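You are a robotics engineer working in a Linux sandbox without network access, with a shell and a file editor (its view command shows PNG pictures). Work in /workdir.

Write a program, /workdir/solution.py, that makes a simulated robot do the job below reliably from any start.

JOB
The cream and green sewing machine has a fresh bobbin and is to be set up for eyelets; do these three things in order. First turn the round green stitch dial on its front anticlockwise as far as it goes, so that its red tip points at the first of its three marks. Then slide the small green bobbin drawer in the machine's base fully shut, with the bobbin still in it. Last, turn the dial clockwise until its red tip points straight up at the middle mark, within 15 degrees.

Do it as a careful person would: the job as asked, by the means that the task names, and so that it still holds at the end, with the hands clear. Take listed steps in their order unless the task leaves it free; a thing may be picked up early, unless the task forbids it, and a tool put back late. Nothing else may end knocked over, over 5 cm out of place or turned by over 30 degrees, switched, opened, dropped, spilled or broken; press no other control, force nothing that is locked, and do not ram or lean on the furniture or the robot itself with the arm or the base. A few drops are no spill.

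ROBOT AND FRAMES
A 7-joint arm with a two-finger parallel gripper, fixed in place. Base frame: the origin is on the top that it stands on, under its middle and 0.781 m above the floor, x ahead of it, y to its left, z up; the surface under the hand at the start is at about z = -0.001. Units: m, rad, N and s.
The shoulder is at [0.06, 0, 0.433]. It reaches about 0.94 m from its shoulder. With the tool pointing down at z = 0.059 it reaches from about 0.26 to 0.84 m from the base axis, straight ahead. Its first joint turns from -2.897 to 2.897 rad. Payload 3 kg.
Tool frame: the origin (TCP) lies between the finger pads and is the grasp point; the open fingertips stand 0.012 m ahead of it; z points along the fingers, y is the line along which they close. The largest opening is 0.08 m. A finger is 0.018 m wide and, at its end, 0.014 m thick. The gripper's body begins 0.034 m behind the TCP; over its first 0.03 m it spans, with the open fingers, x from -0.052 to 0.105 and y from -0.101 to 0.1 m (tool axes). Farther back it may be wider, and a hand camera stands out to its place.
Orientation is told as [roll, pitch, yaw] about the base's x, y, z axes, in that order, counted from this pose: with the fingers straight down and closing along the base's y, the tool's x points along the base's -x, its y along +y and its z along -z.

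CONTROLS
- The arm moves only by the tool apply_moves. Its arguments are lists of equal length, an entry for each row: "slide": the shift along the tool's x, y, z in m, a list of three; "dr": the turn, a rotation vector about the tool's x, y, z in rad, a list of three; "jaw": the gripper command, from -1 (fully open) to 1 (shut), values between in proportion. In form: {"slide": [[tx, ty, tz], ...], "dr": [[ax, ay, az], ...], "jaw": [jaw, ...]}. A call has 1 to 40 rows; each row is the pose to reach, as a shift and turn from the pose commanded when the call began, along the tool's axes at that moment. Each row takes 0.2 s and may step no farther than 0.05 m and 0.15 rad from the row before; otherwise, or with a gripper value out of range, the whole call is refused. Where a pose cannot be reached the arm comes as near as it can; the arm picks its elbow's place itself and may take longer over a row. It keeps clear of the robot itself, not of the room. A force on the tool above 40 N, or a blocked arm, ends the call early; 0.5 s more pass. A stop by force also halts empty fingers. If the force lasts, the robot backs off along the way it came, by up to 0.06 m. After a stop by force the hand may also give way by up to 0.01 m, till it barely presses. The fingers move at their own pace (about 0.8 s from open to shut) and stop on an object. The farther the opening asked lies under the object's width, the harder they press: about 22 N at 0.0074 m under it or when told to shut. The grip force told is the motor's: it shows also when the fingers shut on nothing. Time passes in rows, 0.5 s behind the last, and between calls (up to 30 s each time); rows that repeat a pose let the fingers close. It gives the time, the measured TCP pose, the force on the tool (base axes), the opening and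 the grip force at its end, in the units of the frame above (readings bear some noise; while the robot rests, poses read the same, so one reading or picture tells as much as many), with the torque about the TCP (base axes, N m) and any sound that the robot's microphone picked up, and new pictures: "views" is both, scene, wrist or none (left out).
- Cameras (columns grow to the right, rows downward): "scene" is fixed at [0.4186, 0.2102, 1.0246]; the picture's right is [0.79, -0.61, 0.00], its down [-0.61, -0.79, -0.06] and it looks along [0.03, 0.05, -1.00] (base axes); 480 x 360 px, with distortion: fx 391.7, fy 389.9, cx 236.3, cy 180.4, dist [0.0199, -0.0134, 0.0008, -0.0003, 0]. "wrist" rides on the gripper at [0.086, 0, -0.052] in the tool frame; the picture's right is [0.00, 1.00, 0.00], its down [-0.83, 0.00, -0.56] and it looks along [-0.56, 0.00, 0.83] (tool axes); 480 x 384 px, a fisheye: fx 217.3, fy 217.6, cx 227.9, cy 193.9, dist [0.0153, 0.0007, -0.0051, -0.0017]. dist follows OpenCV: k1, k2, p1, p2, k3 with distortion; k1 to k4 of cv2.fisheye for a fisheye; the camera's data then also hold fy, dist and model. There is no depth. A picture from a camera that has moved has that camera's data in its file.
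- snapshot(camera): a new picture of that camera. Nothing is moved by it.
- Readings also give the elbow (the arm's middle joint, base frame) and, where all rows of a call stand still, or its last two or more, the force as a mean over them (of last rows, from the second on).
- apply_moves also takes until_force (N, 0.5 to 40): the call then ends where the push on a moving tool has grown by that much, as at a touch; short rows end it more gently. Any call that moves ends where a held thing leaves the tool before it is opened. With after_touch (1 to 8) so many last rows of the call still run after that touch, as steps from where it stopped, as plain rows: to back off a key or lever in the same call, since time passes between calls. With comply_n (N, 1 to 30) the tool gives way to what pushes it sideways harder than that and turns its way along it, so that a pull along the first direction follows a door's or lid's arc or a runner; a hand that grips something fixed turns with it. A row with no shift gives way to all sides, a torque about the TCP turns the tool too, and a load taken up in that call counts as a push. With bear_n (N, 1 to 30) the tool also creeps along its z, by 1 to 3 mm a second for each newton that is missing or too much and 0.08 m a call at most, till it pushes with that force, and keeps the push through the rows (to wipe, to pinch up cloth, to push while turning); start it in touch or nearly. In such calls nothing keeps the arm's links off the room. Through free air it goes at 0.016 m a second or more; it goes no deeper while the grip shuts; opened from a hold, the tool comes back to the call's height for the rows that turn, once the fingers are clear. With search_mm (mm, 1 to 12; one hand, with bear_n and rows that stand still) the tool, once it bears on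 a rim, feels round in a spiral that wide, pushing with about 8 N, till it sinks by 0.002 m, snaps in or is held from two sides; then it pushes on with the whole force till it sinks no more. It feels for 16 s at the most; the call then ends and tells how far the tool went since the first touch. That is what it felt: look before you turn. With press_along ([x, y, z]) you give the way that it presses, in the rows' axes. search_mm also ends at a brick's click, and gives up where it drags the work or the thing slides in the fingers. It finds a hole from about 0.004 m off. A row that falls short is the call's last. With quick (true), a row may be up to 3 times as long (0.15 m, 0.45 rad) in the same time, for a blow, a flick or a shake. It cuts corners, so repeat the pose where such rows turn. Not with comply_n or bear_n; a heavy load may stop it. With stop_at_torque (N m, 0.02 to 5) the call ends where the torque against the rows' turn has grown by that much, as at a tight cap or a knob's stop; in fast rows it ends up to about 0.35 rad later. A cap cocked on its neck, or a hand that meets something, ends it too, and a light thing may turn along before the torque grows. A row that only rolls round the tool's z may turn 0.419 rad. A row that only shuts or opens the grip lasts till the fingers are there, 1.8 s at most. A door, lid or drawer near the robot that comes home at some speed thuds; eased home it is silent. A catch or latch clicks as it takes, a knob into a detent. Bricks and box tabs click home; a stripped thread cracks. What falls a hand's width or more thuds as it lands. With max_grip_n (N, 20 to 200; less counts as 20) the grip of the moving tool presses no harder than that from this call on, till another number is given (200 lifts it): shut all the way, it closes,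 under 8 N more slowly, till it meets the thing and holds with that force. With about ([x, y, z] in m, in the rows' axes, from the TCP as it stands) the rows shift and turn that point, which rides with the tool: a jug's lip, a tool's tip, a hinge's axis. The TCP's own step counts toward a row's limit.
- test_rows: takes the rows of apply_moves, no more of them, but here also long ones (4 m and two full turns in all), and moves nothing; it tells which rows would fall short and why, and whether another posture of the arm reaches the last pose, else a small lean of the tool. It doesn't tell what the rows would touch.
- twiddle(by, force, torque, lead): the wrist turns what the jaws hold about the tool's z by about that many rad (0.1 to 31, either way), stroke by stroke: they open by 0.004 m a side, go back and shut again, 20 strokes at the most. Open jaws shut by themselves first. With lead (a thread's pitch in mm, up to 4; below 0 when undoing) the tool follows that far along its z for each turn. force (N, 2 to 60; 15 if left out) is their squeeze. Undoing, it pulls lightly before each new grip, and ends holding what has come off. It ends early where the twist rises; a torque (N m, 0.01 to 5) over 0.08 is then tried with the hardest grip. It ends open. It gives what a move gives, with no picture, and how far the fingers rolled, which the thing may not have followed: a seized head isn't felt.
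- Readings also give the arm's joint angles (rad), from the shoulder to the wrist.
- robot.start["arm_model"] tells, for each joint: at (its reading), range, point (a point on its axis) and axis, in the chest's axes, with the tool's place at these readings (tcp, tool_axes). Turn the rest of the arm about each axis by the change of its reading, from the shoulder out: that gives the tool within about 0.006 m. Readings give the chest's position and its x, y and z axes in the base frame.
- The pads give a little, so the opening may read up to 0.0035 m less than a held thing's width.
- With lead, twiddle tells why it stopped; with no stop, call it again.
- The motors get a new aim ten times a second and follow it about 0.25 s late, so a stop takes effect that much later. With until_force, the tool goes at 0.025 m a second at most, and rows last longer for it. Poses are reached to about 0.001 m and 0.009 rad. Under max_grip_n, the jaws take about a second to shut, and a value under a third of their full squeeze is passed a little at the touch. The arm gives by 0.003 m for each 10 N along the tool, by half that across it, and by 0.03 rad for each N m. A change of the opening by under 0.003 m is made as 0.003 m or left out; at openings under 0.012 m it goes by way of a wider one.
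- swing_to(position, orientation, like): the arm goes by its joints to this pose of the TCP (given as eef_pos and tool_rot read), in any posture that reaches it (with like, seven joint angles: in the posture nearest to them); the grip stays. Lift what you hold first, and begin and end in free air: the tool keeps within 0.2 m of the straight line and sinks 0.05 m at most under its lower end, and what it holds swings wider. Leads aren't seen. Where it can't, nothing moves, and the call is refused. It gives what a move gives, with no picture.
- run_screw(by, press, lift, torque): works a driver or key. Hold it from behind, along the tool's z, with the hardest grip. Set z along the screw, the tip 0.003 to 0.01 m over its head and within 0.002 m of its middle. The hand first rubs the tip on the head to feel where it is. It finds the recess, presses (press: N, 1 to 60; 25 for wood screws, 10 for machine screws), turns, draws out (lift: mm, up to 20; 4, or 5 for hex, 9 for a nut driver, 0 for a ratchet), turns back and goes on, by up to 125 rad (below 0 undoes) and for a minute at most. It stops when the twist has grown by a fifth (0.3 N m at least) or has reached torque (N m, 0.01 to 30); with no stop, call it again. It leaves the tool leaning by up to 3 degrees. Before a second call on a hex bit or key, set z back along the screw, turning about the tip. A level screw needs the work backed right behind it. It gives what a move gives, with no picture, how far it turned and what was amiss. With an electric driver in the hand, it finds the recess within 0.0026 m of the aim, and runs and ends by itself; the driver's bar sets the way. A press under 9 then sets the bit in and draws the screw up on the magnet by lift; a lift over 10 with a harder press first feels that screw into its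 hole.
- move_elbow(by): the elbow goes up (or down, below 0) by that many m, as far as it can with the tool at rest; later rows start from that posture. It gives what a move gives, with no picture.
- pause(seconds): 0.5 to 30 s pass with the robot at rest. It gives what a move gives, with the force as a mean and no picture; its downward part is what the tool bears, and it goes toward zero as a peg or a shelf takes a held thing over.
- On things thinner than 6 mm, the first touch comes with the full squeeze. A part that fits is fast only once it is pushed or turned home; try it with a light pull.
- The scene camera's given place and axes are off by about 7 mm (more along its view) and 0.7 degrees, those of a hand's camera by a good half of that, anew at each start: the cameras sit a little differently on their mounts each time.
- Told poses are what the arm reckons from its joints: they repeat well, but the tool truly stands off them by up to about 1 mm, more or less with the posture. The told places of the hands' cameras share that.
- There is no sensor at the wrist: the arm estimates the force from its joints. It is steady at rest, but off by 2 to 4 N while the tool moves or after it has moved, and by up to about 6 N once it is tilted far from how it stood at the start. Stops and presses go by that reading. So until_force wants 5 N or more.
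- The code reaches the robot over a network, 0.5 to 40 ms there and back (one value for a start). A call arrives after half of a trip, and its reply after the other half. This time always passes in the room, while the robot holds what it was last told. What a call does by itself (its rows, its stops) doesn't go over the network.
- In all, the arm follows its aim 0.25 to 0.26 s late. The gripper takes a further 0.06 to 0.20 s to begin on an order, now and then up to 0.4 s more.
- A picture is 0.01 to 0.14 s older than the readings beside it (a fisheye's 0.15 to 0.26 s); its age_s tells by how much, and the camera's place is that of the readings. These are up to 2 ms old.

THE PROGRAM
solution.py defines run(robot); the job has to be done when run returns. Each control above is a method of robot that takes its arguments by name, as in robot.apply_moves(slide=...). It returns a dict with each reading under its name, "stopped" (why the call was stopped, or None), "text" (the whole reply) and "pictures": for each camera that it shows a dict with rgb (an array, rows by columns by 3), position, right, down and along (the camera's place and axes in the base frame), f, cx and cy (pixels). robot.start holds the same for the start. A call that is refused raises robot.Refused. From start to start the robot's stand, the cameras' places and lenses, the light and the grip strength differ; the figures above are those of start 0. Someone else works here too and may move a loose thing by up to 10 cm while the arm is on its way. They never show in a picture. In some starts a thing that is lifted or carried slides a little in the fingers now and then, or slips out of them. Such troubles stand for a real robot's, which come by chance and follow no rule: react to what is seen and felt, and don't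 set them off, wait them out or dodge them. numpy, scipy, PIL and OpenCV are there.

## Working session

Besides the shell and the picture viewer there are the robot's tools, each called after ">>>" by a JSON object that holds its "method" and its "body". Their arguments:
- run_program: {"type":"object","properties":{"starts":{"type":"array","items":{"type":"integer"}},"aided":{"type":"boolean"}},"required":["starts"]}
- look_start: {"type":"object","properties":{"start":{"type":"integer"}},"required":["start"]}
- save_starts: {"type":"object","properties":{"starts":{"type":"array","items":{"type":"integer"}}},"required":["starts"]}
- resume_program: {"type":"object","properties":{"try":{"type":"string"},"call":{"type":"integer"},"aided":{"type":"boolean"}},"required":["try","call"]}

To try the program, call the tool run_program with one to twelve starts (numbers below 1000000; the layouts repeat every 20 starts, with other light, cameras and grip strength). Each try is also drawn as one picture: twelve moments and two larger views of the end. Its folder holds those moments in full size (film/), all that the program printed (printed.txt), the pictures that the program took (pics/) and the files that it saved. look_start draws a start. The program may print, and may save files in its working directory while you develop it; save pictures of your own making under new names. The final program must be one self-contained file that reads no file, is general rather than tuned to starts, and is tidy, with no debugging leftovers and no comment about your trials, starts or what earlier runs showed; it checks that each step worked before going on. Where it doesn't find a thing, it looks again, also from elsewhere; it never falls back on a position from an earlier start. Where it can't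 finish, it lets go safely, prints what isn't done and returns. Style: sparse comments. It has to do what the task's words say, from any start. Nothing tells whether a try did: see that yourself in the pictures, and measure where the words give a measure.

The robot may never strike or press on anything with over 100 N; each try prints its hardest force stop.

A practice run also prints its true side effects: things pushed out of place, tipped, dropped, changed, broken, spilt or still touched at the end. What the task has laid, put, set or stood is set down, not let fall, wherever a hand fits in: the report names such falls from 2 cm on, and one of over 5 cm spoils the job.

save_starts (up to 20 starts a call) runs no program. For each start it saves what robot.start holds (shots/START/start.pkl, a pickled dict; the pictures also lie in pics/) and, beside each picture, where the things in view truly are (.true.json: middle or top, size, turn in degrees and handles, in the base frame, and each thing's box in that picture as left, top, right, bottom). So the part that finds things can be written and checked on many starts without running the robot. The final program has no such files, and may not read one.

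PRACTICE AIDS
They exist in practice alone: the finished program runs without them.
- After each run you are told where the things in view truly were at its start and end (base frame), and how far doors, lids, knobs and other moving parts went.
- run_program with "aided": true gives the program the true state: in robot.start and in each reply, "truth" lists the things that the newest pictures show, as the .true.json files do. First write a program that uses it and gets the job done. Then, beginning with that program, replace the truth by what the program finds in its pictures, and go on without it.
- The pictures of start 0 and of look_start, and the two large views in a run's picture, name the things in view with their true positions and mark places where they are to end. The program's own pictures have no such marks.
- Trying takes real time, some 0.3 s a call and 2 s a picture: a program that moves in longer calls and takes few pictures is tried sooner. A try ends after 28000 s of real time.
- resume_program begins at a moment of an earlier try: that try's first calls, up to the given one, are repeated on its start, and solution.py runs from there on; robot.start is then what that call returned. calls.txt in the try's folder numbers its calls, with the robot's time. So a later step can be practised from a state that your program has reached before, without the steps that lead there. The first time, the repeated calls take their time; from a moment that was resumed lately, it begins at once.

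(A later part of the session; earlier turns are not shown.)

View /workdir/m_end.png

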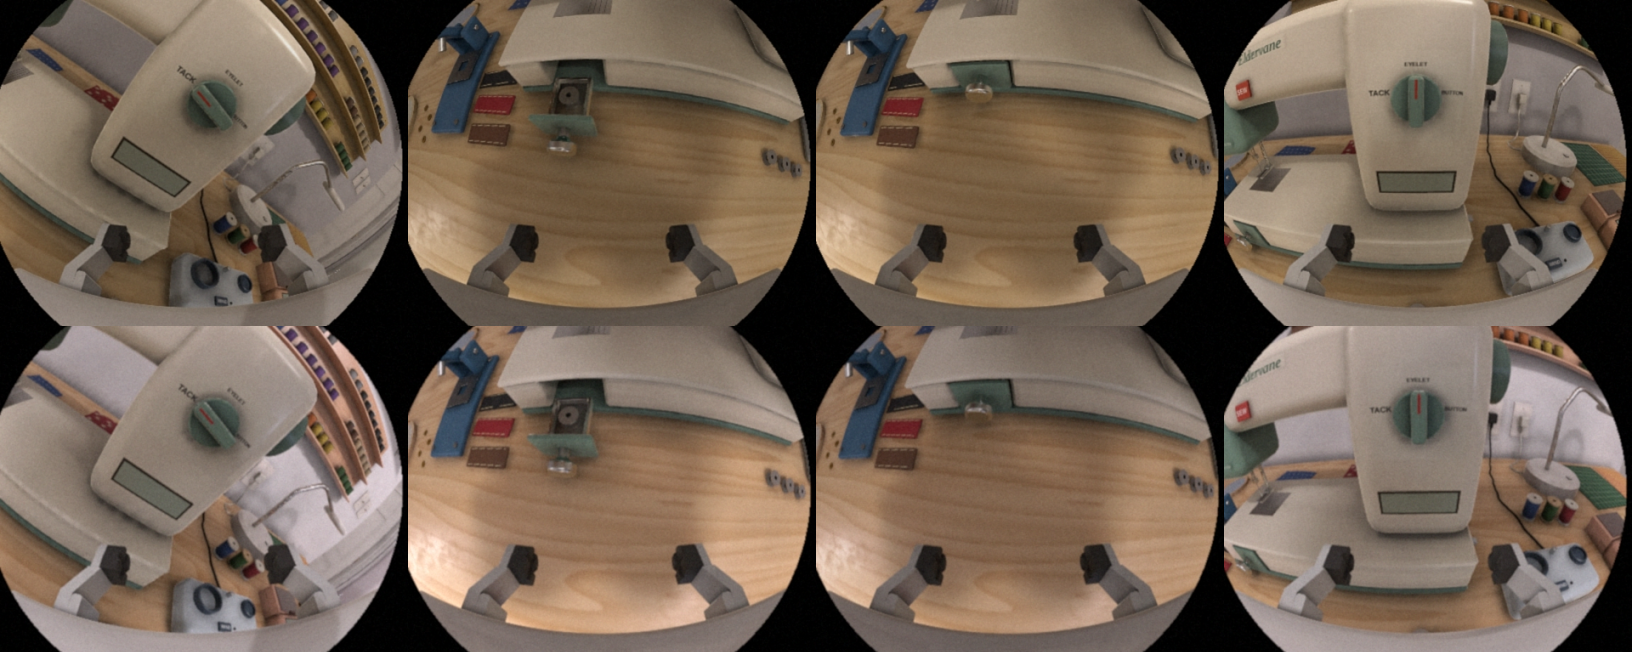

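>>> {"method": "run_program", "body": {"starts": [11010,12011,13012,14013,15014,16015,17016,18017,19018,20019]}}

```text
start 11010: the program ran to its end; ended at 85 s after 44 calls; force stops 0; side effects: none; picture: runs/015_start11010/film.png
truly, at the start (base frame, m): sewing machine stitch dial middle [0.536, 0.273, 0.191], turned to 160.0 degrees (shut 0.0, open 160.0); bobbin case drawer middle [0.643, 0.521, 0.026], slid to 0.0557 (shut 0.0, open 0.06); hand wheel middle [0.543, 0.175, 0.231], turned to -0.0 degrees (shut 0.0, open 360.0); thread spool middle [0.623, 0.273, 0.304], turned -112.0 degrees; winder spindle middle [0.374, 0.115, 0.035], turned to 0.0 degrees (shut 0.0, open 360.0); bobbin winder start key middle [0.382, 0.184, 0.033], slid to -0.0 (shut 0.0, open 0.002); bobbin winder middle [0.393, 0.157, 0.017], turned -129.0 degrees; thread spool middle [0.643, -0.194, 0.372], turned 93.0 degrees; sewing machine power switch middle [0.518, 0.199, 0.027], turned to -0.0 degrees (shut 0.0, open 50.0); thread spool middle [0.486, 0.035, 0.014], turned -24.0 degrees; thread spool middle [0.45, 0.01, 0.014], turned -104.0 degrees; thread spool middle [0.615, -0.229, 0.372], turned -141.0 degrees; thread spool middle [0.414, -0.015, 0.014], turned 88.0 degrees; label maker power key middle [0.243, 0.04, 0.033], slid to -0.0 (shut 0.0, open 0.002); tape cover middle [0.295, -0.047, 0.034], turned to -0.0 degrees (shut 0.0, open 100.0); sewing machine middle [0.674, 0.342, 0.142], turned -129.0 degrees
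truly, at the end (base frame, m): sewing machine stitch dial middle [0.536, 0.273, 0.191], turned to 80.1 degrees (shut 0.0, open 160.0); bobbin case drawer middle [0.686, 0.486, 0.026], slid to 0.0 (shut 0.0, open 0.06); sewing machine start key middle [0.662, 0.402, 0.219], slid to -0.0 (shut 0.0, open 0.002); empty bobbin middle [0.47, 0.327, -0.003], turned 51.0 degrees; empty bobbin middle [0.443, 0.304, -0.003], turned 51.0 degrees; empty bobbin middle [0.416, 0.28, -0.003], turned 51.0 degrees; sewing machine middle [0.674, 0.342, 0.142], turned -129.0 degrees; thread spool middle [0.623, 0.273, 0.304], turned -112.0 degrees; needle bar middle [0.749, 0.434, 0.134], slid to -0.0 (shut 0.0, open 0.024); hand wheel middle [0.543, 0.175, 0.231], turned to 0.0 degrees (shut 0.0, open 360.0); bobbin winder start key middle [0.382, 0.184, 0.033], slid to -0.0 (shut 0.0, open 0.002); presser foot lifter middle [0.784, 0.453, 0.142], slid to -0.0 (shut 0.0, open 0.014); leather tab middle [0.712, 0.626, -0.007], turned 49.0 degrees; bobbin winder middle [0.393, 0.157, 0.017], turned -129.0 degrees; leather tab middle [0.749, 0.601, -0.007], turned 45.0 degrees; winder spindle middle [0.374, 0.115, 0.035], turned to 0.0 degrees (shut 0.0, open 360.0)
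truly, parts that move: sewing machine stitch dial turns from 0 (shut) to 160 (open) degrees: 160 at the start, -0 to 160 on the way, 80.1 at the end; bobbin case drawer slides from 0 (shut) to 60 (open) mm: 55.7 at the start, -0 to 55.7 on the way, 0 at the end; hand wheel turns from 0 (shut) to 360 (open) degrees: -0 at the start, -0 to -0 on the way, 0 at the end; winder spindle turns from 0 (shut) to 360 (open) degrees: 0 at the start, 0 to 0 on the way, 0 at the end; bobbin winder start key slides from 0 (shut) to 2 (open) mm: -0 at the start, -0 to -0 on the way, -0 at the end; sewing machine power switch turns from 0 (shut) to 50 (open) degrees: -0 at the start, -0 to -0 on the way, -0 at the end; label maker power key slides from 0 (shut) to 2 (open) mm: -0 at the start, -0 to -0 on the way, -0 at the end; tape cover turns from 0 (shut) to 100 (open) degrees: -0 at the start, -0 to -0 on the way, -0 at the end
Done: the drawer is shut and the dial points at the middle mark.

start 12011: the program ran to its end; ended at 82 s after 44 calls; force stops 0; side effects: none; picture: runs/015_start12011/film.png
truly, at the start (base frame, m): sewing machine stitch dial middle [0.586, 0.256, 0.198], turned to 160.0 degrees (shut 0.0, open 160.0); bobbin case drawer middle [0.707, 0.499, 0.032], slid to 0.06 (shut 0.0, open 0.06); hand wheel middle [0.587, 0.157, 0.238], turned to -0.0 degrees (shut 0.0, open 360.0); bobbin winder start key middle [0.428, 0.177, 0.04], slid to -0.0 (shut 0.0, open 0.002); thread spool middle [0.674, 0.249, 0.311], turned -116.0 degrees; empty bobbin middle [0.468, 0.271, 0.004], turned 47.0 degrees; winder spindle middle [0.414, 0.109, 0.041], turned to 0.0 degrees (shut 0.0, open 360.0)
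truly, at the end (base frame, m): sewing machine stitch dial middle [0.586, 0.256, 0.198], turned to 80.1 degrees (shut 0.0, open 160.0); bobbin case drawer middle [0.751, 0.458, 0.032], slid to 0.0 (shut 0.0, open 0.06); sewing machine start key middle [0.721, 0.376, 0.226], slid to -0.0 (shut 0.0, open 0.002); empty bobbin middle [0.524, 0.314, 0.004], turned 47.0 degrees; empty bobbin middle [0.496, 0.292, 0.004], turned 47.0 degrees; empty bobbin middle [0.468, 0.271, 0.004], turned 47.0 degrees; sewing machine middle [0.729, 0.315, 0.149], turned -133.0 degrees; thread spool middle [0.674, 0.249, 0.311], turned -116.0 degrees; needle bar middle [0.81, 0.402, 0.14], slid to -0.0 (shut 0.0, open 0.024); hand wheel middle [0.587, 0.157, 0.238], turned to 0.0 degrees (shut 0.0, open 360.0); sewing machine power switch middle [0.563, 0.183, 0.034], turned to -0.0 degrees (shut 0.0, open 50.0); bobbin winder start key middle [0.428, 0.177, 0.04], slid to -0.0 (shut 0.0, open 0.002); presser foot lifter middle [0.846, 0.418, 0.148], slid to 0.0 (shut 0.0, open 0.014); leather tab middle [0.786, 0.596, 0.0], turned 45.0 degrees; bobbin winder middle [0.436, 0.15, 0.024], turned -133.0 degrees; leather tab middle [0.822, 0.568, 0.0], turned 41.0 degrees
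truly, parts that move: sewing machine stitch dial turns from 0 (shut) to 160 (open) degrees: 160 at the start, -0 to 160 on the way, 80.1 at the end; bobbin case drawer slides from 0 (shut) to 60 (open) mm: 60 at the start, -0 to 60 on the way, 0 at the end; hand wheel turns from 0 (shut) to 360 (open) degrees: -0 at the start, -0 to -0 on the way, 0 at the end; bobbin winder start key slides from 0 (shut) to 2 (open) mm: -0 at the start, -0 to -0 on the way, -0 at the end; winder spindle turns from 0 (shut) to 360 (open) degrees: 0 at the start, 0 to 0 on the way, 0 at the end; sewing machine start key slides from 0 (shut) to 2 (open) mm: -0 at the start, -0 to -0 on the way, -0 at the end; sewing machine power switch turns from 0 (shut) to 50 (open) degrees: -0 at the start, -0 to -0 on the way, -0 at the end; presser foot lifter slides from 0 (shut) to 14 (open) mm: 0.2 at the start, 0 to 0.2 on the way, 0 at the end
Done: the drawer is shut and the dial points at the middle mark.

start 13012: the program ran to its end; ended at 84 s after 44 calls; force stops 0; side effects: none; picture: runs/015_start13012/film.png
truly, at the start (base frame, m): sewing machine stitch dial middle [0.556, 0.164, 0.192], turned to 160.0 degrees (shut 0.0, open 160.0); bobbin case drawer middle [0.685, 0.403, 0.027], slid to 0.06 (shut 0.0, open 0.06)
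truly, at the end (base frame, m): sewing machine stitch dial middle [0.556, 0.164, 0.192], turned to 80.3 degrees (shut 0.0, open 160.0); bobbin case drawer middle [0.727, 0.361, 0.027], slid to 0.0 (shut 0.0, open 0.06); sewing machine start key middle [0.695, 0.28, 0.22], slid to -0.0 (shut 0.0, open 0.002); empty bobbin middle [0.496, 0.224, -0.002], turned 45.0 degrees; empty bobbin middle [0.467, 0.204, -0.002], turned 45.0 degrees; empty bobbin middle [0.438, 0.183, -0.002], turned 45.0 degrees; sewing machine middle [0.701, 0.219, 0.143], turned -135.0 degrees; thread spool middle [0.643, 0.155, 0.305], turned -117.0 degrees; needle bar middle [0.785, 0.303, 0.135], slid to -0.0 (shut 0.0, open 0.024); hand wheel middle [0.554, 0.066, 0.232], turned to 0.0 degrees (shut 0.0, open 360.0); bobbin winder start key middle [0.395, 0.09, 0.034], slid to -0.0 (shut 0.0, open 0.002); presser foot lifter middle [0.822, 0.318, 0.143], slid to 0.0 (shut 0.0, open 0.014); leather tab middle [0.767, 0.498, -0.006], turned 43.0 degrees; bobbin winder middle [0.403, 0.063, 0.018], turned -135.0 degrees; leather tab middle [0.802, 0.469, -0.006], turned 40.0 degrees; winder spindle middle [0.38, 0.023, 0.036], turned to 0.0 degrees (shut 0.0, open 360.0)
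truly, parts that move: sewing machine stitch dial turns from 0 (shut) to 160 (open) degrees: 160 at the start, -0 to 160 on the way, 80.3 at the end; bobbin case drawer slides from 0 (shut) to 60 (open) mm: 60 at the start, -0 to 60 on the way, 0 at the end; hand wheel turns from 0 (shut) to 360 (open) degrees: -0 at the start, -0 to -0 on the way, 0 at the end; sewing machine start key slides from 0 (shut) to 2 (open) mm: -0 at the start, -0 to -0 on the way, -0 at the end; bobbin winder start key slides from 0 (shut) to 2 (open) mm: -0 at the start, -0 to -0 on the way, -0 at the end; presser foot lifter slides from 0 (shut) to 14 (open) mm: 0.2 at the start, 0 to 0.2 on the way, 0 at the end; winder spindle turns from 0 (shut) to 360 (open) degrees: 0 at the start, 0 to 0 on the way, 0 at the end; needle bar slides from 0 (shut) to 24 (open) mm: 0.2 at the start, 0 to 0.2 on the way, -0 at the end
Done: the drawer is shut and the dial points at the middle mark.

start 14013: the program ran to its end; ended at 81 s after 43 calls; force stops 0; side effects: none; picture: runs/015_start14013/film.png
truly, at the start (base frame, m): sewing machine stitch dial middle [0.588, 0.231, 0.196], turned to 160.0 degrees (shut 0.0, open 160.0); bobbin case drawer middle [0.716, 0.469, 0.03], slid to 0.0566 (shut 0.0, open 0.06); hand wheel middle [0.587, 0.132, 0.236], turned to -0.0 degrees (shut 0.0, open 360.0); thread spool middle [0.675, 0.222, 0.309], turned -117.0 degrees; bobbin winder start key middle [0.427, 0.156, 0.038], slid to -0.0 (shut 0.0, open 0.002); winder spindle middle [0.412, 0.088, 0.039], turned to 0.0 degrees (shut 0.0, open 360.0); label maker power key middle [0.275, 0.025, 0.038], slid to -0.0 (shut 0.0, open 0.002); bobbin winder middle [0.435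, 0.128, 0.022], turned -134.0 degrees; label maker word key middle [0.251, 0.0, 0.038], slid to -0.0 (shut 0.0, open 0.002); sewing machine power switch middle [0.563, 0.159, 0.032], turned to -0.0 degrees (shut 0.0, open 50.0)
truly, at the end (base frame, m): sewing machine stitch dial middle [0.588, 0.231, 0.196], turned to 80.0 degrees (shut 0.0, open 160.0); bobbin case drawer middle [0.757, 0.429, 0.03], slid to 0.0 (shut 0.0, open 0.06); sewing machine start key middle [0.725, 0.348, 0.224], slid to -0.0 (shut 0.0, open 0.002); empty bobbin middle [0.527, 0.29, 0.002], turned 46.0 degrees; empty bobbin middle [0.498, 0.269, 0.002], turned 46.0 degrees; empty bobbin middle [0.469, 0.249, 0.002], turned 46.0 degrees; sewing machine middle [0.731, 0.287, 0.147], turned -134.0 degrees; thread spool middle [0.675, 0.222, 0.309], turned -117.0 degrees; needle bar middle [0.815, 0.372, 0.138], slid to -0.0 (shut 0.0, open 0.024); hand wheel middle [0.587, 0.132, 0.236], turned to 0.0 degrees (shut 0.0, open 360.0); sewing machine power switch middle [0.563, 0.159, 0.032], turned to -0.0 degrees (shut 0.0, open 50.0); bobbin winder start key middle [0.427, 0.156, 0.038], slid to -0.0 (shut 0.0, open 0.002); presser foot lifter middle [0.851, 0.388, 0.146], slid to 0.0 (shut 0.0, open 0.014); leather tab middle [0.795, 0.567, -0.002], turned 44.0 degrees; bobbin winder middle [0.435, 0.128, 0.022], turned -134.0 degrees; leather tab middle [0.83, 0.538, -0.002], turned 40.0 degrees
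truly, parts that move: sewing machine stitch dial turns from 0 (shut) to 160 (open) degrees: 160 at the start, -0 to 160 on the way, 80 at the end; bobbin case drawer slides from 0 (shut) to 60 (open) mm: 56.6 at the start, -0 to 56.6 on the way, 0 at the end; hand wheel turns from 0 (shut) to 360 (open) degrees: -0 at the start, -0 to -0 on the way, 0 at the end; bobbin winder start key slides from 0 (shut) to 2 (open) mm: -0 at the start, -0 to -0 on the way, -0 at the end; winder spindle turns from 0 (shut) to 360 (open) degrees: 0 at the start, 0 to 0 on the way, 0 at the end; label maker power key slides from 0 (shut) to 2 (open) mm: -0 at the start, -0 to -0 on the way, -0 at the end; label maker word key slides from 0 (shut) to 2 (open) mm: -0 at the start, -0 to -0 on the way, -0 at the end; sewing machine power switch turns from 0 (shut) to 50 (open) degrees: -0 at the start, -0 to -0 on the way, -0 at the end
Done: the drawer is shut and the dial points at the middle mark.

start 15014: the program ran to its end; ended at 83 s after 44 calls; force stops 0; side effects: none; picture: runs/015_start15014/film.png
truly, at the start (base frame, m): sewing machine stitch dial middle [0.508, 0.243, 0.195], turned to 160.0 degrees (shut 0.0, open 160.0); bobbin case drawer middle [0.611, 0.493, 0.029], slid to 0.057 (shut 0.0, open 0.06); thread spool middle [0.596, 0.243, 0.308], turned -111.0 degrees; hand wheel middle [0.518, 0.145, 0.235], turned to -0.0 degrees (shut 0.0, open 360.0); sewing machine start key middle [0.633, 0.374, 0.223], slid to -0.0 (shut 0.0, open 0.002)
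truly, at the end (base frame, m): sewing machine stitch dial middle [0.508, 0.243, 0.195], turned to 80.2 degrees (shut 0.0, open 160.0); bobbin case drawer middle [0.656, 0.458, 0.029], slid to 0.0 (shut 0.0, open 0.06); sewing machine start key middle [0.633, 0.374, 0.223], slid to -0.0 (shut 0.0, open 0.002); empty bobbin middle [0.442, 0.295, 0.001], turned 52.0 degrees; empty bobbin middle [0.415, 0.272, 0.001], turned 52.0 degrees; empty bobbin middle [0.389, 0.248, 0.001], turned 52.0 degrees; sewing machine middle [0.645, 0.314, 0.145], turned -128.0 degrees; thread spool middle [0.596, 0.243, 0.308], turned -111.0 degrees; needle bar middle [0.719, 0.407, 0.137], slid to -0.0 (shut 0.0, open 0.024); hand wheel middle [0.518, 0.145, 0.235], turned to 0.0 degrees (shut 0.0, open 360.0); sewing machine power switch middle [0.492, 0.168, 0.031], turned to -0.0 degrees (shut 0.0, open 50.0); bobbin winder start key middle [0.357, 0.151, 0.036], slid to -0.0 (shut 0.0, open 0.002); presser foot lifter middle [0.754, 0.427, 0.145], slid to -0.0 (shut 0.0, open 0.014); leather tab middle [0.679, 0.598, -0.003], turned 50.0 degrees; bobbin winder middle [0.368, 0.124, 0.021], turned -128.0 degrees; leather tab middle [0.717, 0.574, -0.003], turned 46.0 degrees
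truly, parts that move: sewing machine stitch dial turns from 0 (shut) to 160 (open) degrees: 160 at the start, -0 to 160 on the way, 80.2 at the end; bobbin case drawer slides from 0 (shut) to 60 (open) mm: 57 at the start, -0 to 57 on the way, 0 at the end; hand wheel turns from 0 (shut) to 360 (open) degrees: -0 at the start, -0 to -0 on the way, 0 at the end; sewing machine start key slides from 0 (shut) to 2 (open) mm: -0 at the start, -0 to -0 on the way, -0 at the end; sewing machine power switch turns from 0 (shut) to 50 (open) degrees: -0 at the start, -0 to -0 on the way, -0 at the end; presser foot lifter slides from 0 (shut) to 14 (open) mm: 0.2 at the start, 0 to 0.2 on the way, -0 at the end; bobbin winder start key slides from 0 (shut) to 2 (open) mm: -0 at the start, -0 to -0 on the way, -0 at the end; needle bar slides from 0 (shut) to 24 (open) mm: 0.2 at the start, 0 to 0.2 on the way, -0 at the end
Done: the drawer is shut and the dial points at the middle mark.

start 16015: the program ran to its end; ended at 83 s after 44 calls; force stops 0; side effects: none; picture: runs/015_start16015/film.png
truly, at the start (base frame, m): sewing machine stitch dial middle [0.554, 0.29, 0.191], turned to 160.0 degrees (shut 0.0, open 160.0); bobbin case drawer middle [0.66, 0.538, 0.025], slid to 0.0567 (shut 0.0, open 0.06); hand wheel middle [0.562, 0.191, 0.231], turned to -0.0 degrees (shut 0.0, open 360.0); thread spool middle [0.641, 0.289, 0.304], turned -112.0 degrees; thread spool middle [0.75, -0.071, 0.372], turned -42.0 degrees; thread spool middle [0.778, -0.035, 0.372], turned 148.0 degrees; thread spool middle [0.692, -0.142, 0.372], turned 128.0 degrees; thread spool middle [0.804, 0.0, 0.372], turned 29.0 degrees; thread spool middle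 [0.662, -0.177, 0.372], turned 93.0 degrees; thread spool middle [0.635, -0.213, 0.372], turned -141.0 degrees; thread spool middle [0.608, -0.246, 0.372], turned 93.0 degrees; thread spool middle [0.504, 0.051, 0.014], turned -24.0 degrees; winder spindle middle [0.392, 0.131, 0.034], turned to 0.0 degrees (shut 0.0, open 360.0); thread spool middle [0.468, 0.026, 0.014], turned -103.0 degrees; sewing machine power switch middle [0.536, 0.215, 0.027], turned to -0.0 degrees (shut 0.0, open 50.0); bobbin winder start key middle [0.401, 0.2, 0.032], slid to -0.0 (shut 0.0, open 0.002)
truly, at the end (base frame, m): sewing machine stitch dial middle [0.554, 0.29, 0.191], turned to 80.3 degrees (shut 0.0, open 160.0); bobbin case drawer middle [0.704, 0.503, 0.025], slid to 0.0 (shut 0.0, open 0.06); sewing machine start key middle [0.68, 0.419, 0.219], slid to -0.0 (shut 0.0, open 0.002); empty bobbin middle [0.488, 0.343, -0.003], turned 51.0 degrees; empty bobbin middle [0.461, 0.32, -0.003], turned 51.0 degrees; empty bobbin middle [0.434, 0.296, -0.003], turned 51.0 degrees; sewing machine middle [0.691, 0.359, 0.141], turned -129.0 degrees; thread spool middle [0.641, 0.289, 0.304], turned -112.0 degrees; needle bar middle [0.767, 0.451, 0.133], slid to -0.0 (shut 0.0, open 0.024); hand wheel middle [0.562, 0.191, 0.231], turned to 0.0 degrees (shut 0.0, open 360.0); bobbin winder start key middle [0.401, 0.2, 0.032], slid to -0.0 (shut 0.0, open 0.002); presser foot lifter middle [0.801, 0.47, 0.141], slid to 0.0 (shut 0.0, open 0.014); leather tab middle [0.729, 0.643, -0.007], turned 49.0 degrees; bobbin winder middle [0.411, 0.173, 0.017], turned -129.0 degrees; leather tab middle [0.766, 0.618, -0.007], turned 46.0 degrees; winder spindle middle [0.392, 0.131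, 0.034], turned to 0.0 degrees (shut 0.0, open 360.0)
truly, parts that move: sewing machine stitch dial turns from 0 (shut) to 160 (open) degrees: 160 at the start, -0 to 160 on the way, 80.3 at the end; bobbin case drawer slides from 0 (shut) to 60 (open) mm: 56.7 at the start, -0 to 56.7 on the way, 0 at the end; hand wheel turns from 0 (shut) to 360 (open) degrees: -0 at the start, -0 to -0 on the way, 0 at the end; winder spindle turns from 0 (shut) to 360 (open) degrees: 0 at the start, 0 to 0 on the way, 0 at the end; sewing machine power switch turns from 0 (shut) to 50 (open) degrees: -0 at the start, -0 to -0 on the way, -0 at the end; bobbin winder start key slides from 0 (shut) to 2 (open) mm: -0 at the start, -0 to -0 on the way, -0 at the end; sewing machine start key slides from 0 (shut) to 2 (open) mm: -0 at the start, -0 to -0 on the way, -0 at the end; presser foot lifter slides from 0 (shut) to 14 (open) mm: 0.2 at the start, 0 to 0.2 on the way, 0 at the end
Done: the drawer is shut and the dial points at the middle mark.

start 17016: the program ran to its end; ended at 84 s after 44 calls; force stops 0; side effects: none; picture: runs/015_start17016/film.png
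truly, at the start (base frame, m): sewing machine stitch dial middle [0.577, 0.228, 0.199], turned to 160.0 degrees (shut 0.0, open 160.0); bobbin case drawer middle [0.705, 0.468, 0.033], slid to 0.06 (shut 0.0, open 0.06); hand wheel middle [0.575, 0.13, 0.239], turned to -0.0 degrees (shut 0.0, open 360.0); thread spool middle [0.664, 0.219, 0.312], turned -117.0 degrees; thread spool middle [0.638, -0.247, 0.38], turned 88.0 degrees; thread spool middle [0.737, -0.15, 0.38], turned -47.0 degrees; thread spool middle [0.608, -0.28, 0.38], turned -146.0 degrees; winder spindle middle [0.401, 0.086, 0.042], turned to 0.0 degrees (shut 0.0, open 360.0); thread spool middle [0.577, -0.31, 0.38], turned 87.0 degrees; bobbin winder start key middle [0.416, 0.154, 0.04], slid to -0.0 (shut 0.0, open 0.002); thread spool middle [0.466, -0.025, 0.022], turned -109.0 degrees; thread spool middle [0.504, -0.004, 0.022], turned -30.0 degrees; thread spool middle [0.544, -0.341, 0.38], turned 126.0 degrees; thread spool middle [0.428, -0.046, 0.022], turned 82.0 degrees; bobbin winder middle [0.424, 0.127, 0.025], turned -135.0 degrees; tape cover middle [0.306, -0.067, 0.041], turned to -0.0 degrees (shut 0.0, open 100.0)
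truly, at the end (base frame, m): sewing machine stitch dial middle [0.577, 0.228, 0.199], turned to 80.3 degrees (shut 0.0, open 160.0); bobbin case drawer middle [0.748, 0.425, 0.033], slid to 0.0 (shut 0.0, open 0.06); sewing machine start key middle [0.716, 0.344, 0.227], slid to -0.0 (shut 0.0, open 0.002); empty bobbin middle [0.517, 0.288, 0.004], turned 45.0 degrees; empty bobbin middle [0.488, 0.268, 0.004], turned 45.0 degrees; empty bobbin middle [0.459, 0.247, 0.004], turned 45.0 degrees; sewing machine middle [0.721, 0.284, 0.149], turned -135.0 degrees; thread spool middle [0.664, 0.219, 0.312], turned -117.0 degrees; needle bar middle [0.805, 0.368, 0.141], slid to -0.0 (shut 0.0, open 0.024); hand wheel middle [0.575, 0.13, 0.239], turned to 0.0 degrees (shut 0.0, open 360.0); sewing machine power switch middle [0.552, 0.156, 0.035], turned to -0.0 degrees (shut 0.0, open 50.0); bobbin winder start key middle [0.416, 0.154, 0.04], slid to -0.0 (shut 0.0, open 0.002); presser foot lifter middle [0.842, 0.383, 0.149], slid to -0.0 (shut 0.0, open 0.014); leather tab middle [0.787, 0.562, 0.001], turned 44.0 degrees; bobbin winder middle [0.424, 0.127, 0.025], turned -135.0 degrees; leather tab middle [0.822, 0.533, 0.001], turned 40.0 degrees
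truly, parts that move: sewing machine stitch dial turns from 0 (shut) to 160 (open) degrees: 160 at the start, 0 to 160 on the way, 80.3 at the end; bobbin case drawer slides from 0 (shut) to 60 (open) mm: 60 at the start, -0 to 60 on the way, 0 at the end; hand wheel turns from 0 (shut) to 360 (open) degrees: -0 at the start, -0 to -0 on the way, 0 at the end; winder spindle turns from 0 (shut) to 360 (open) degrees: 0 at the start, 0 to 0 on the way, 0 at the end; bobbin winder start key slides from 0 (shut) to 2 (open) mm: -0 at the start, -0 to -0 on the way, -0 at the end; tape cover turns from 0 (shut) to 100 (open) degrees: -0 at the start, -0 to -0 on the way, -0 at the end; sewing machine start key slides from 0 (shut) to 2 (open) mm: -0 at the start, -0 to -0 on the way, -0 at the end; sewing machine power switch turns from 0 (shut) to 50 (open) degrees: -0 at the start, -0 to -0 on the way, -0 at the end
Done: the drawer is shut and the dial points at the middle mark.

start 18017: the program ran to its end; ended at 84 s after 44 calls; force stops 0; side effects: none; picture: runs/015_start18017/film.png
truly, at the start (base frame, m): sewing machine stitch dial middle [0.496, 0.251, 0.195], turned to 160.0 degrees (shut 0.0, open 160.0); bobbin case drawer middle [0.601, 0.5, 0.029], slid to 0.0554 (shut 0.0, open 0.06); bobbin winder start key middle [0.345, 0.159, 0.036], slid to -0.0 (shut 0.0, open 0.002); empty bobbin middle [0.377, 0.256, 0.0], turned 52.0 degrees; empty bobbin middle [0.404, 0.28, 0.0], turned 52.0 degrees; hand wheel middle [0.506, 0.153, 0.235], turned to -0.0 degrees (shut 0.0, open 360.0)
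truly, at the end (base frame, m): sewing machine stitch dial middle [0.496, 0.251, 0.195], turned to 80.0 degrees (shut 0.0, open 160.0); bobbin case drawer middle [0.644, 0.466, 0.029], slid to 0.0 (shut 0.0, open 0.06); sewing machine start key middle [0.621, 0.382, 0.223], slid to -0.0 (shut 0.0, open 0.002); empty bobbin middle [0.43, 0.304, 0.0], turned 52.0 degrees; empty bobbin middle [0.404, 0.28, 0.0], turned 52.0 degrees; empty bobbin middle [0.377, 0.256, 0.0], turned 52.0 degrees; sewing machine middle [0.634, 0.322, 0.145], turned -128.0 degrees; thread spool middle [0.584, 0.252, 0.308], turned -111.0 degrees; needle bar middle [0.708, 0.415, 0.137], slid to -0.0 (shut 0.0, open 0.024); hand wheel middle [0.506, 0.153, 0.235], turned to -0.0 degrees (shut 0.0, open 360.0); sewing machine power switch middle [0.48, 0.177, 0.031], turned to -0.0 degrees (shut 0.0, open 50.0); bobbin winder start key middle [0.345, 0.159, 0.036], slid to -0.0 (shut 0.0, open 0.002); presser foot lifter middle [0.742, 0.435, 0.145], slid to 0.0 (shut 0.0, open 0.014); leather tab middle [0.668, 0.607, -0.003], turned 50.0 degrees; bobbin winder middle [0.356, 0.133, 0.021], turned -128.0 degrees; leather tab middle [0.705, 0.582, -0.003], turned 46.0 degrees
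truly, parts that move: sewing machine stitch dial turns from 0 (shut) to 160 (open) degrees: 160 at the start, -0 to 160 on the way, 80 at the end; bobbin case drawer slides from 0 (shut) to 60 (open) mm: 55.4 at the start, -0 to 55.4 on the way, 0 at the end; bobbin winder start key slides from 0 (shut) to 2 (open) mm: -0 at the start, -0 to -0 on the way, -0 at the end; hand wheel turns from 0 (shut) to 360 (open) degrees: -0 at the start, -0 to -0 on the way, -0 at the end; sewing machine start key slides from 0 (shut) to 2 (open) mm: -0 at the start, -0 to -0 on the way, -0 at the end; sewing machine power switch turns from 0 (shut) to 50 (open) degrees: -0 at the start, -0 to -0 on the way, -0 at the end; presser foot lifter slides from 0 (shut) to 14 (open) mm: 0.2 at the start, 0 to 0.2 on the way, 0 at the end; needle bar slides from 0 (shut) to 24 (open) mm: 0.2 at the start, 0 to 0.2 on the way, -0 at the end
Done: the drawer is shut and the dial points at the middle mark.

start 19018: the program ran to its end; ended at 82 s after 44 calls; force stops 0; side effects: none; picture: runs/015_start19018/film.png
truly, at the start (base frame, m): sewing machine stitch dial middle [0.57, 0.301, 0.195], turned to 160.0 degrees (shut 0.0, open 160.0); bobbin case drawer middle [0.677, 0.549, 0.029], slid to 0.0558 (shut 0.0, open 0.06); hand wheel middle [0.579, 0.203, 0.235], turned to -0.0 degrees (shut 0.0, open 360.0); thread spool middle [0.658, 0.3, 0.308], turned -112.0 degrees; sewing machine start key middle [0.697, 0.43, 0.223], slid to -0.0 (shut 0.0, open 0.002); bobbin winder start key middle [0.418, 0.211, 0.037], slid to -0.0 (shut 0.0, open 0.002); sewing machine middle [0.708, 0.37, 0.146], turned -129.0 degrees; sewing machine power switch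 middle [0.553, 0.227, 0.031], turned to -0.0 degrees (shut 0.0, open 50.0); empty bobbin middle [0.451, 0.307, 0.001], turned 51.0 degrees; empty bobbin middle [0.478, 0.331, 0.001], turned 51.0 degrees; winder spindle middle [0.409, 0.142, 0.038], turned to 0.0 degrees (shut 0.0, open 360.0); empty bobbin middle [0.505, 0.354, 0.001], turned 51.0 degrees; bobbin winder middle [0.428, 0.184, 0.021], turned -129.0 degrees; thread spool middle [0.521, 0.062, 0.018], turned -24.0 degrees; thread spool middle [0.485, 0.037, 0.018], turned -103.0 degrees; label maker power key middle [0.278, 0.066, 0.037], slid to -0.0 (shut 0.0, open 0.002)
truly, at the end (base frame, m): sewing machine stitch dial middle [0.57, 0.301, 0.195], turned to 80.2 degrees (shut 0.0, open 160.0); bobbin case drawer middle [0.721, 0.514, 0.029], slid to 0.0 (shut 0.0, open 0.06); sewing machine start key middle [0.697, 0.43, 0.223], slid to -0.0 (shut 0.0, open 0.002); empty bobbin middle [0.505, 0.354, 0.001], turned 51.0 degrees; empty bobbin middle [0.478, 0.331, 0.001], turned 51.0 degrees; empty bobbin middle [0.451, 0.307, 0.001], turned 51.0 degrees; sewing machine middle [0.708, 0.37, 0.146], turned -129.0 degrees; thread spool middle [0.658, 0.3, 0.308], turned -112.0 degrees; needle bar middle [0.783, 0.463, 0.137], slid to -0.0 (shut 0.0, open 0.024); hand wheel middle [0.579, 0.203, 0.235], turned to -0.0 degrees (shut 0.0, open 360.0); bobbin winder start key middle [0.418, 0.211, 0.037], slid to -0.0 (shut 0.0, open 0.002); presser foot lifter middle [0.818, 0.481, 0.145], slid to 0.0 (shut 0.0, open 0.014); leather tab middle [0.746, 0.654, -0.003], turned 49.0 degrees; bobbin winder middle [0.428, 0.184, 0.021], turned -129.0 degrees; leather tab middle [0.783, 0.629, -0.003], turned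 46.0 degrees; winder spindle middle [0.409, 0.142, 0.038], turned to 0.0 degrees (shut 0.0, open 360.0)
truly, parts that move: sewing machine stitch dial turns from 0 (shut) to 160 (open) degrees: 160 at the start, -0 to 160 on the way, 80.2 at the end; bobbin case drawer slides from 0 (shut) to 60 (open) mm: 55.8 at the start, -0 to 55.8 on the way, 0 at the end; hand wheel turns from 0 (shut) to 360 (open) degrees: -0 at the start, -0 to -0 on the way, -0 at the end; sewing machine start key slides from 0 (shut) to 2 (open) mm: -0 at the start, -0 to -0 on the way, -0 at the end; bobbin winder start key slides from 0 (shut) to 2 (open) mm: -0 at the start, -0 to -0 on the way, -0 at the end; sewing machine power switch turns from 0 (shut) to 50 (open) degrees: -0 at the start, -0 to -0 on the way, -0 at the end; winder spindle turns from 0 (shut) to 360 (open) degrees: 0 at the start, 0 to 0 on the way, 0 at the end; label maker power key slides from 0 (shut) to 2 (open) mm: -0 at the start, -0 to -0 on the way, -0 at the end
Done: the drawer is shut and the dial points at the middle mark.

start 20019: the program ran to its end; ended at 84 s after 44 calls; force stops 0; side effects: none; picture: runs/015_start20019/film.png
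truly, at the start (base frame, m): sewing machine stitch dial middle [0.561, 0.294, 0.2], turned to 160.0 degrees (shut 0.0, open 160.0); bobbin case drawer middle [0.667, 0.543, 0.034], slid to 0.06 (shut 0.0, open 0.06)
truly, at the end (base frame, m): sewing machine stitch dial middle [0.561, 0.294, 0.2], turned to 80.3 degrees (shut 0.0, open 160.0); bobbin case drawer middle [0.713, 0.505, 0.034], slid to 0.0 (shut 0.0, open 0.06); sewing machine start key middle [0.689, 0.421, 0.228], slid to -0.0 (shut 0.0, open 0.002); empty bobbin middle [0.495, 0.348, 0.005], turned 50.0 degrees; empty bobbin middle [0.468, 0.325, 0.005], turned 50.0 degrees; empty bobbin middle [0.441, 0.302, 0.005], turned 50.0 degrees; sewing machine middle [0.699, 0.361, 0.15], turned -130.0 degrees; thread spool middle [0.648, 0.292, 0.313], turned -112.0 degrees; needle bar middle [0.776, 0.453, 0.142], slid to -0.0 (shut 0.0, open 0.024); hand wheel middle [0.567, 0.195, 0.24], turned to 0.0 degrees (shut 0.0, open 360.0); bobbin winder start key middle [0.407, 0.206, 0.041], slid to -0.0 (shut 0.0, open 0.002); presser foot lifter middle [0.811, 0.471, 0.15], slid to 0.0 (shut 0.0, open 0.014); leather tab middle [0.741, 0.645, 0.002], turned 49.0 degrees; bobbin winder middle [0.417, 0.179, 0.026], turned -130.0 degrees; leather tab middle [0.778, 0.619, 0.002], turned 45.0 degrees; winder spindle middle [0.397, 0.137, 0.043], turned to 0.0 degrees (shut 0.0, open 360.0)
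truly, parts that move: sewing machine stitch dial turns from 0 (shut) to 160 (open) degrees: 160 at the start, -0 to 160 on the way, 80.3 at the end; bobbin case drawer slides from 0 (shut) to 60 (open) mm: 60 at the start, -0 to 60 on the way, 0 at the end; hand wheel turns from 0 (shut) to 360 (open) degrees: -0 at the start, -0 to -0 on the way, 0 at the end; sewing machine start key slides from 0 (shut) to 2 (open) mm: -0 at the start, -0 to -0 on the way, -0 at the end; bobbin winder start key slides from 0 (shut) to 2 (open) mm: -0 at the start, -0 to -0 on the way, -0 at the end; presser foot lifter slides from 0 (shut) to 14 (open) mm: 0.2 at the start, 0 to 0.2 on the way, 0 at the end; winder spindle turns from 0 (shut) to 360 (open) degrees: 0 at the start, 0 to 0 on the way, 0 at the end; needle bar slides from 0 (shut) to 24 (open) mm: 0.2 at the start, 0 to 0.2 on the way, -0 at the end
Done: the drawer is shut and the dial points at the middle mark.
```

```bash
cd /workdir && cmp main.py solution.py && echo same; grep -n -E "truth|open\(|pickle|imwrite|LOG" solution.py; grep -n "print(" solution.py; wc -l solution.py; cat runs/01[45]_start*/printed.txt | sort | uniq -c
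```

```text
same
500:            print("The bobbin could not be made out in the drawer.")
545:                print(f"Setback: {reason}")
549:            print("Not done: " + "; ".join(name for _, name in steps[index:]))
551:    print("Done: the drawer is shut and the dial points at the middle mark.")
551 solution.py
     20 Done: the drawer is shut and the dial points at the middle mark.
```

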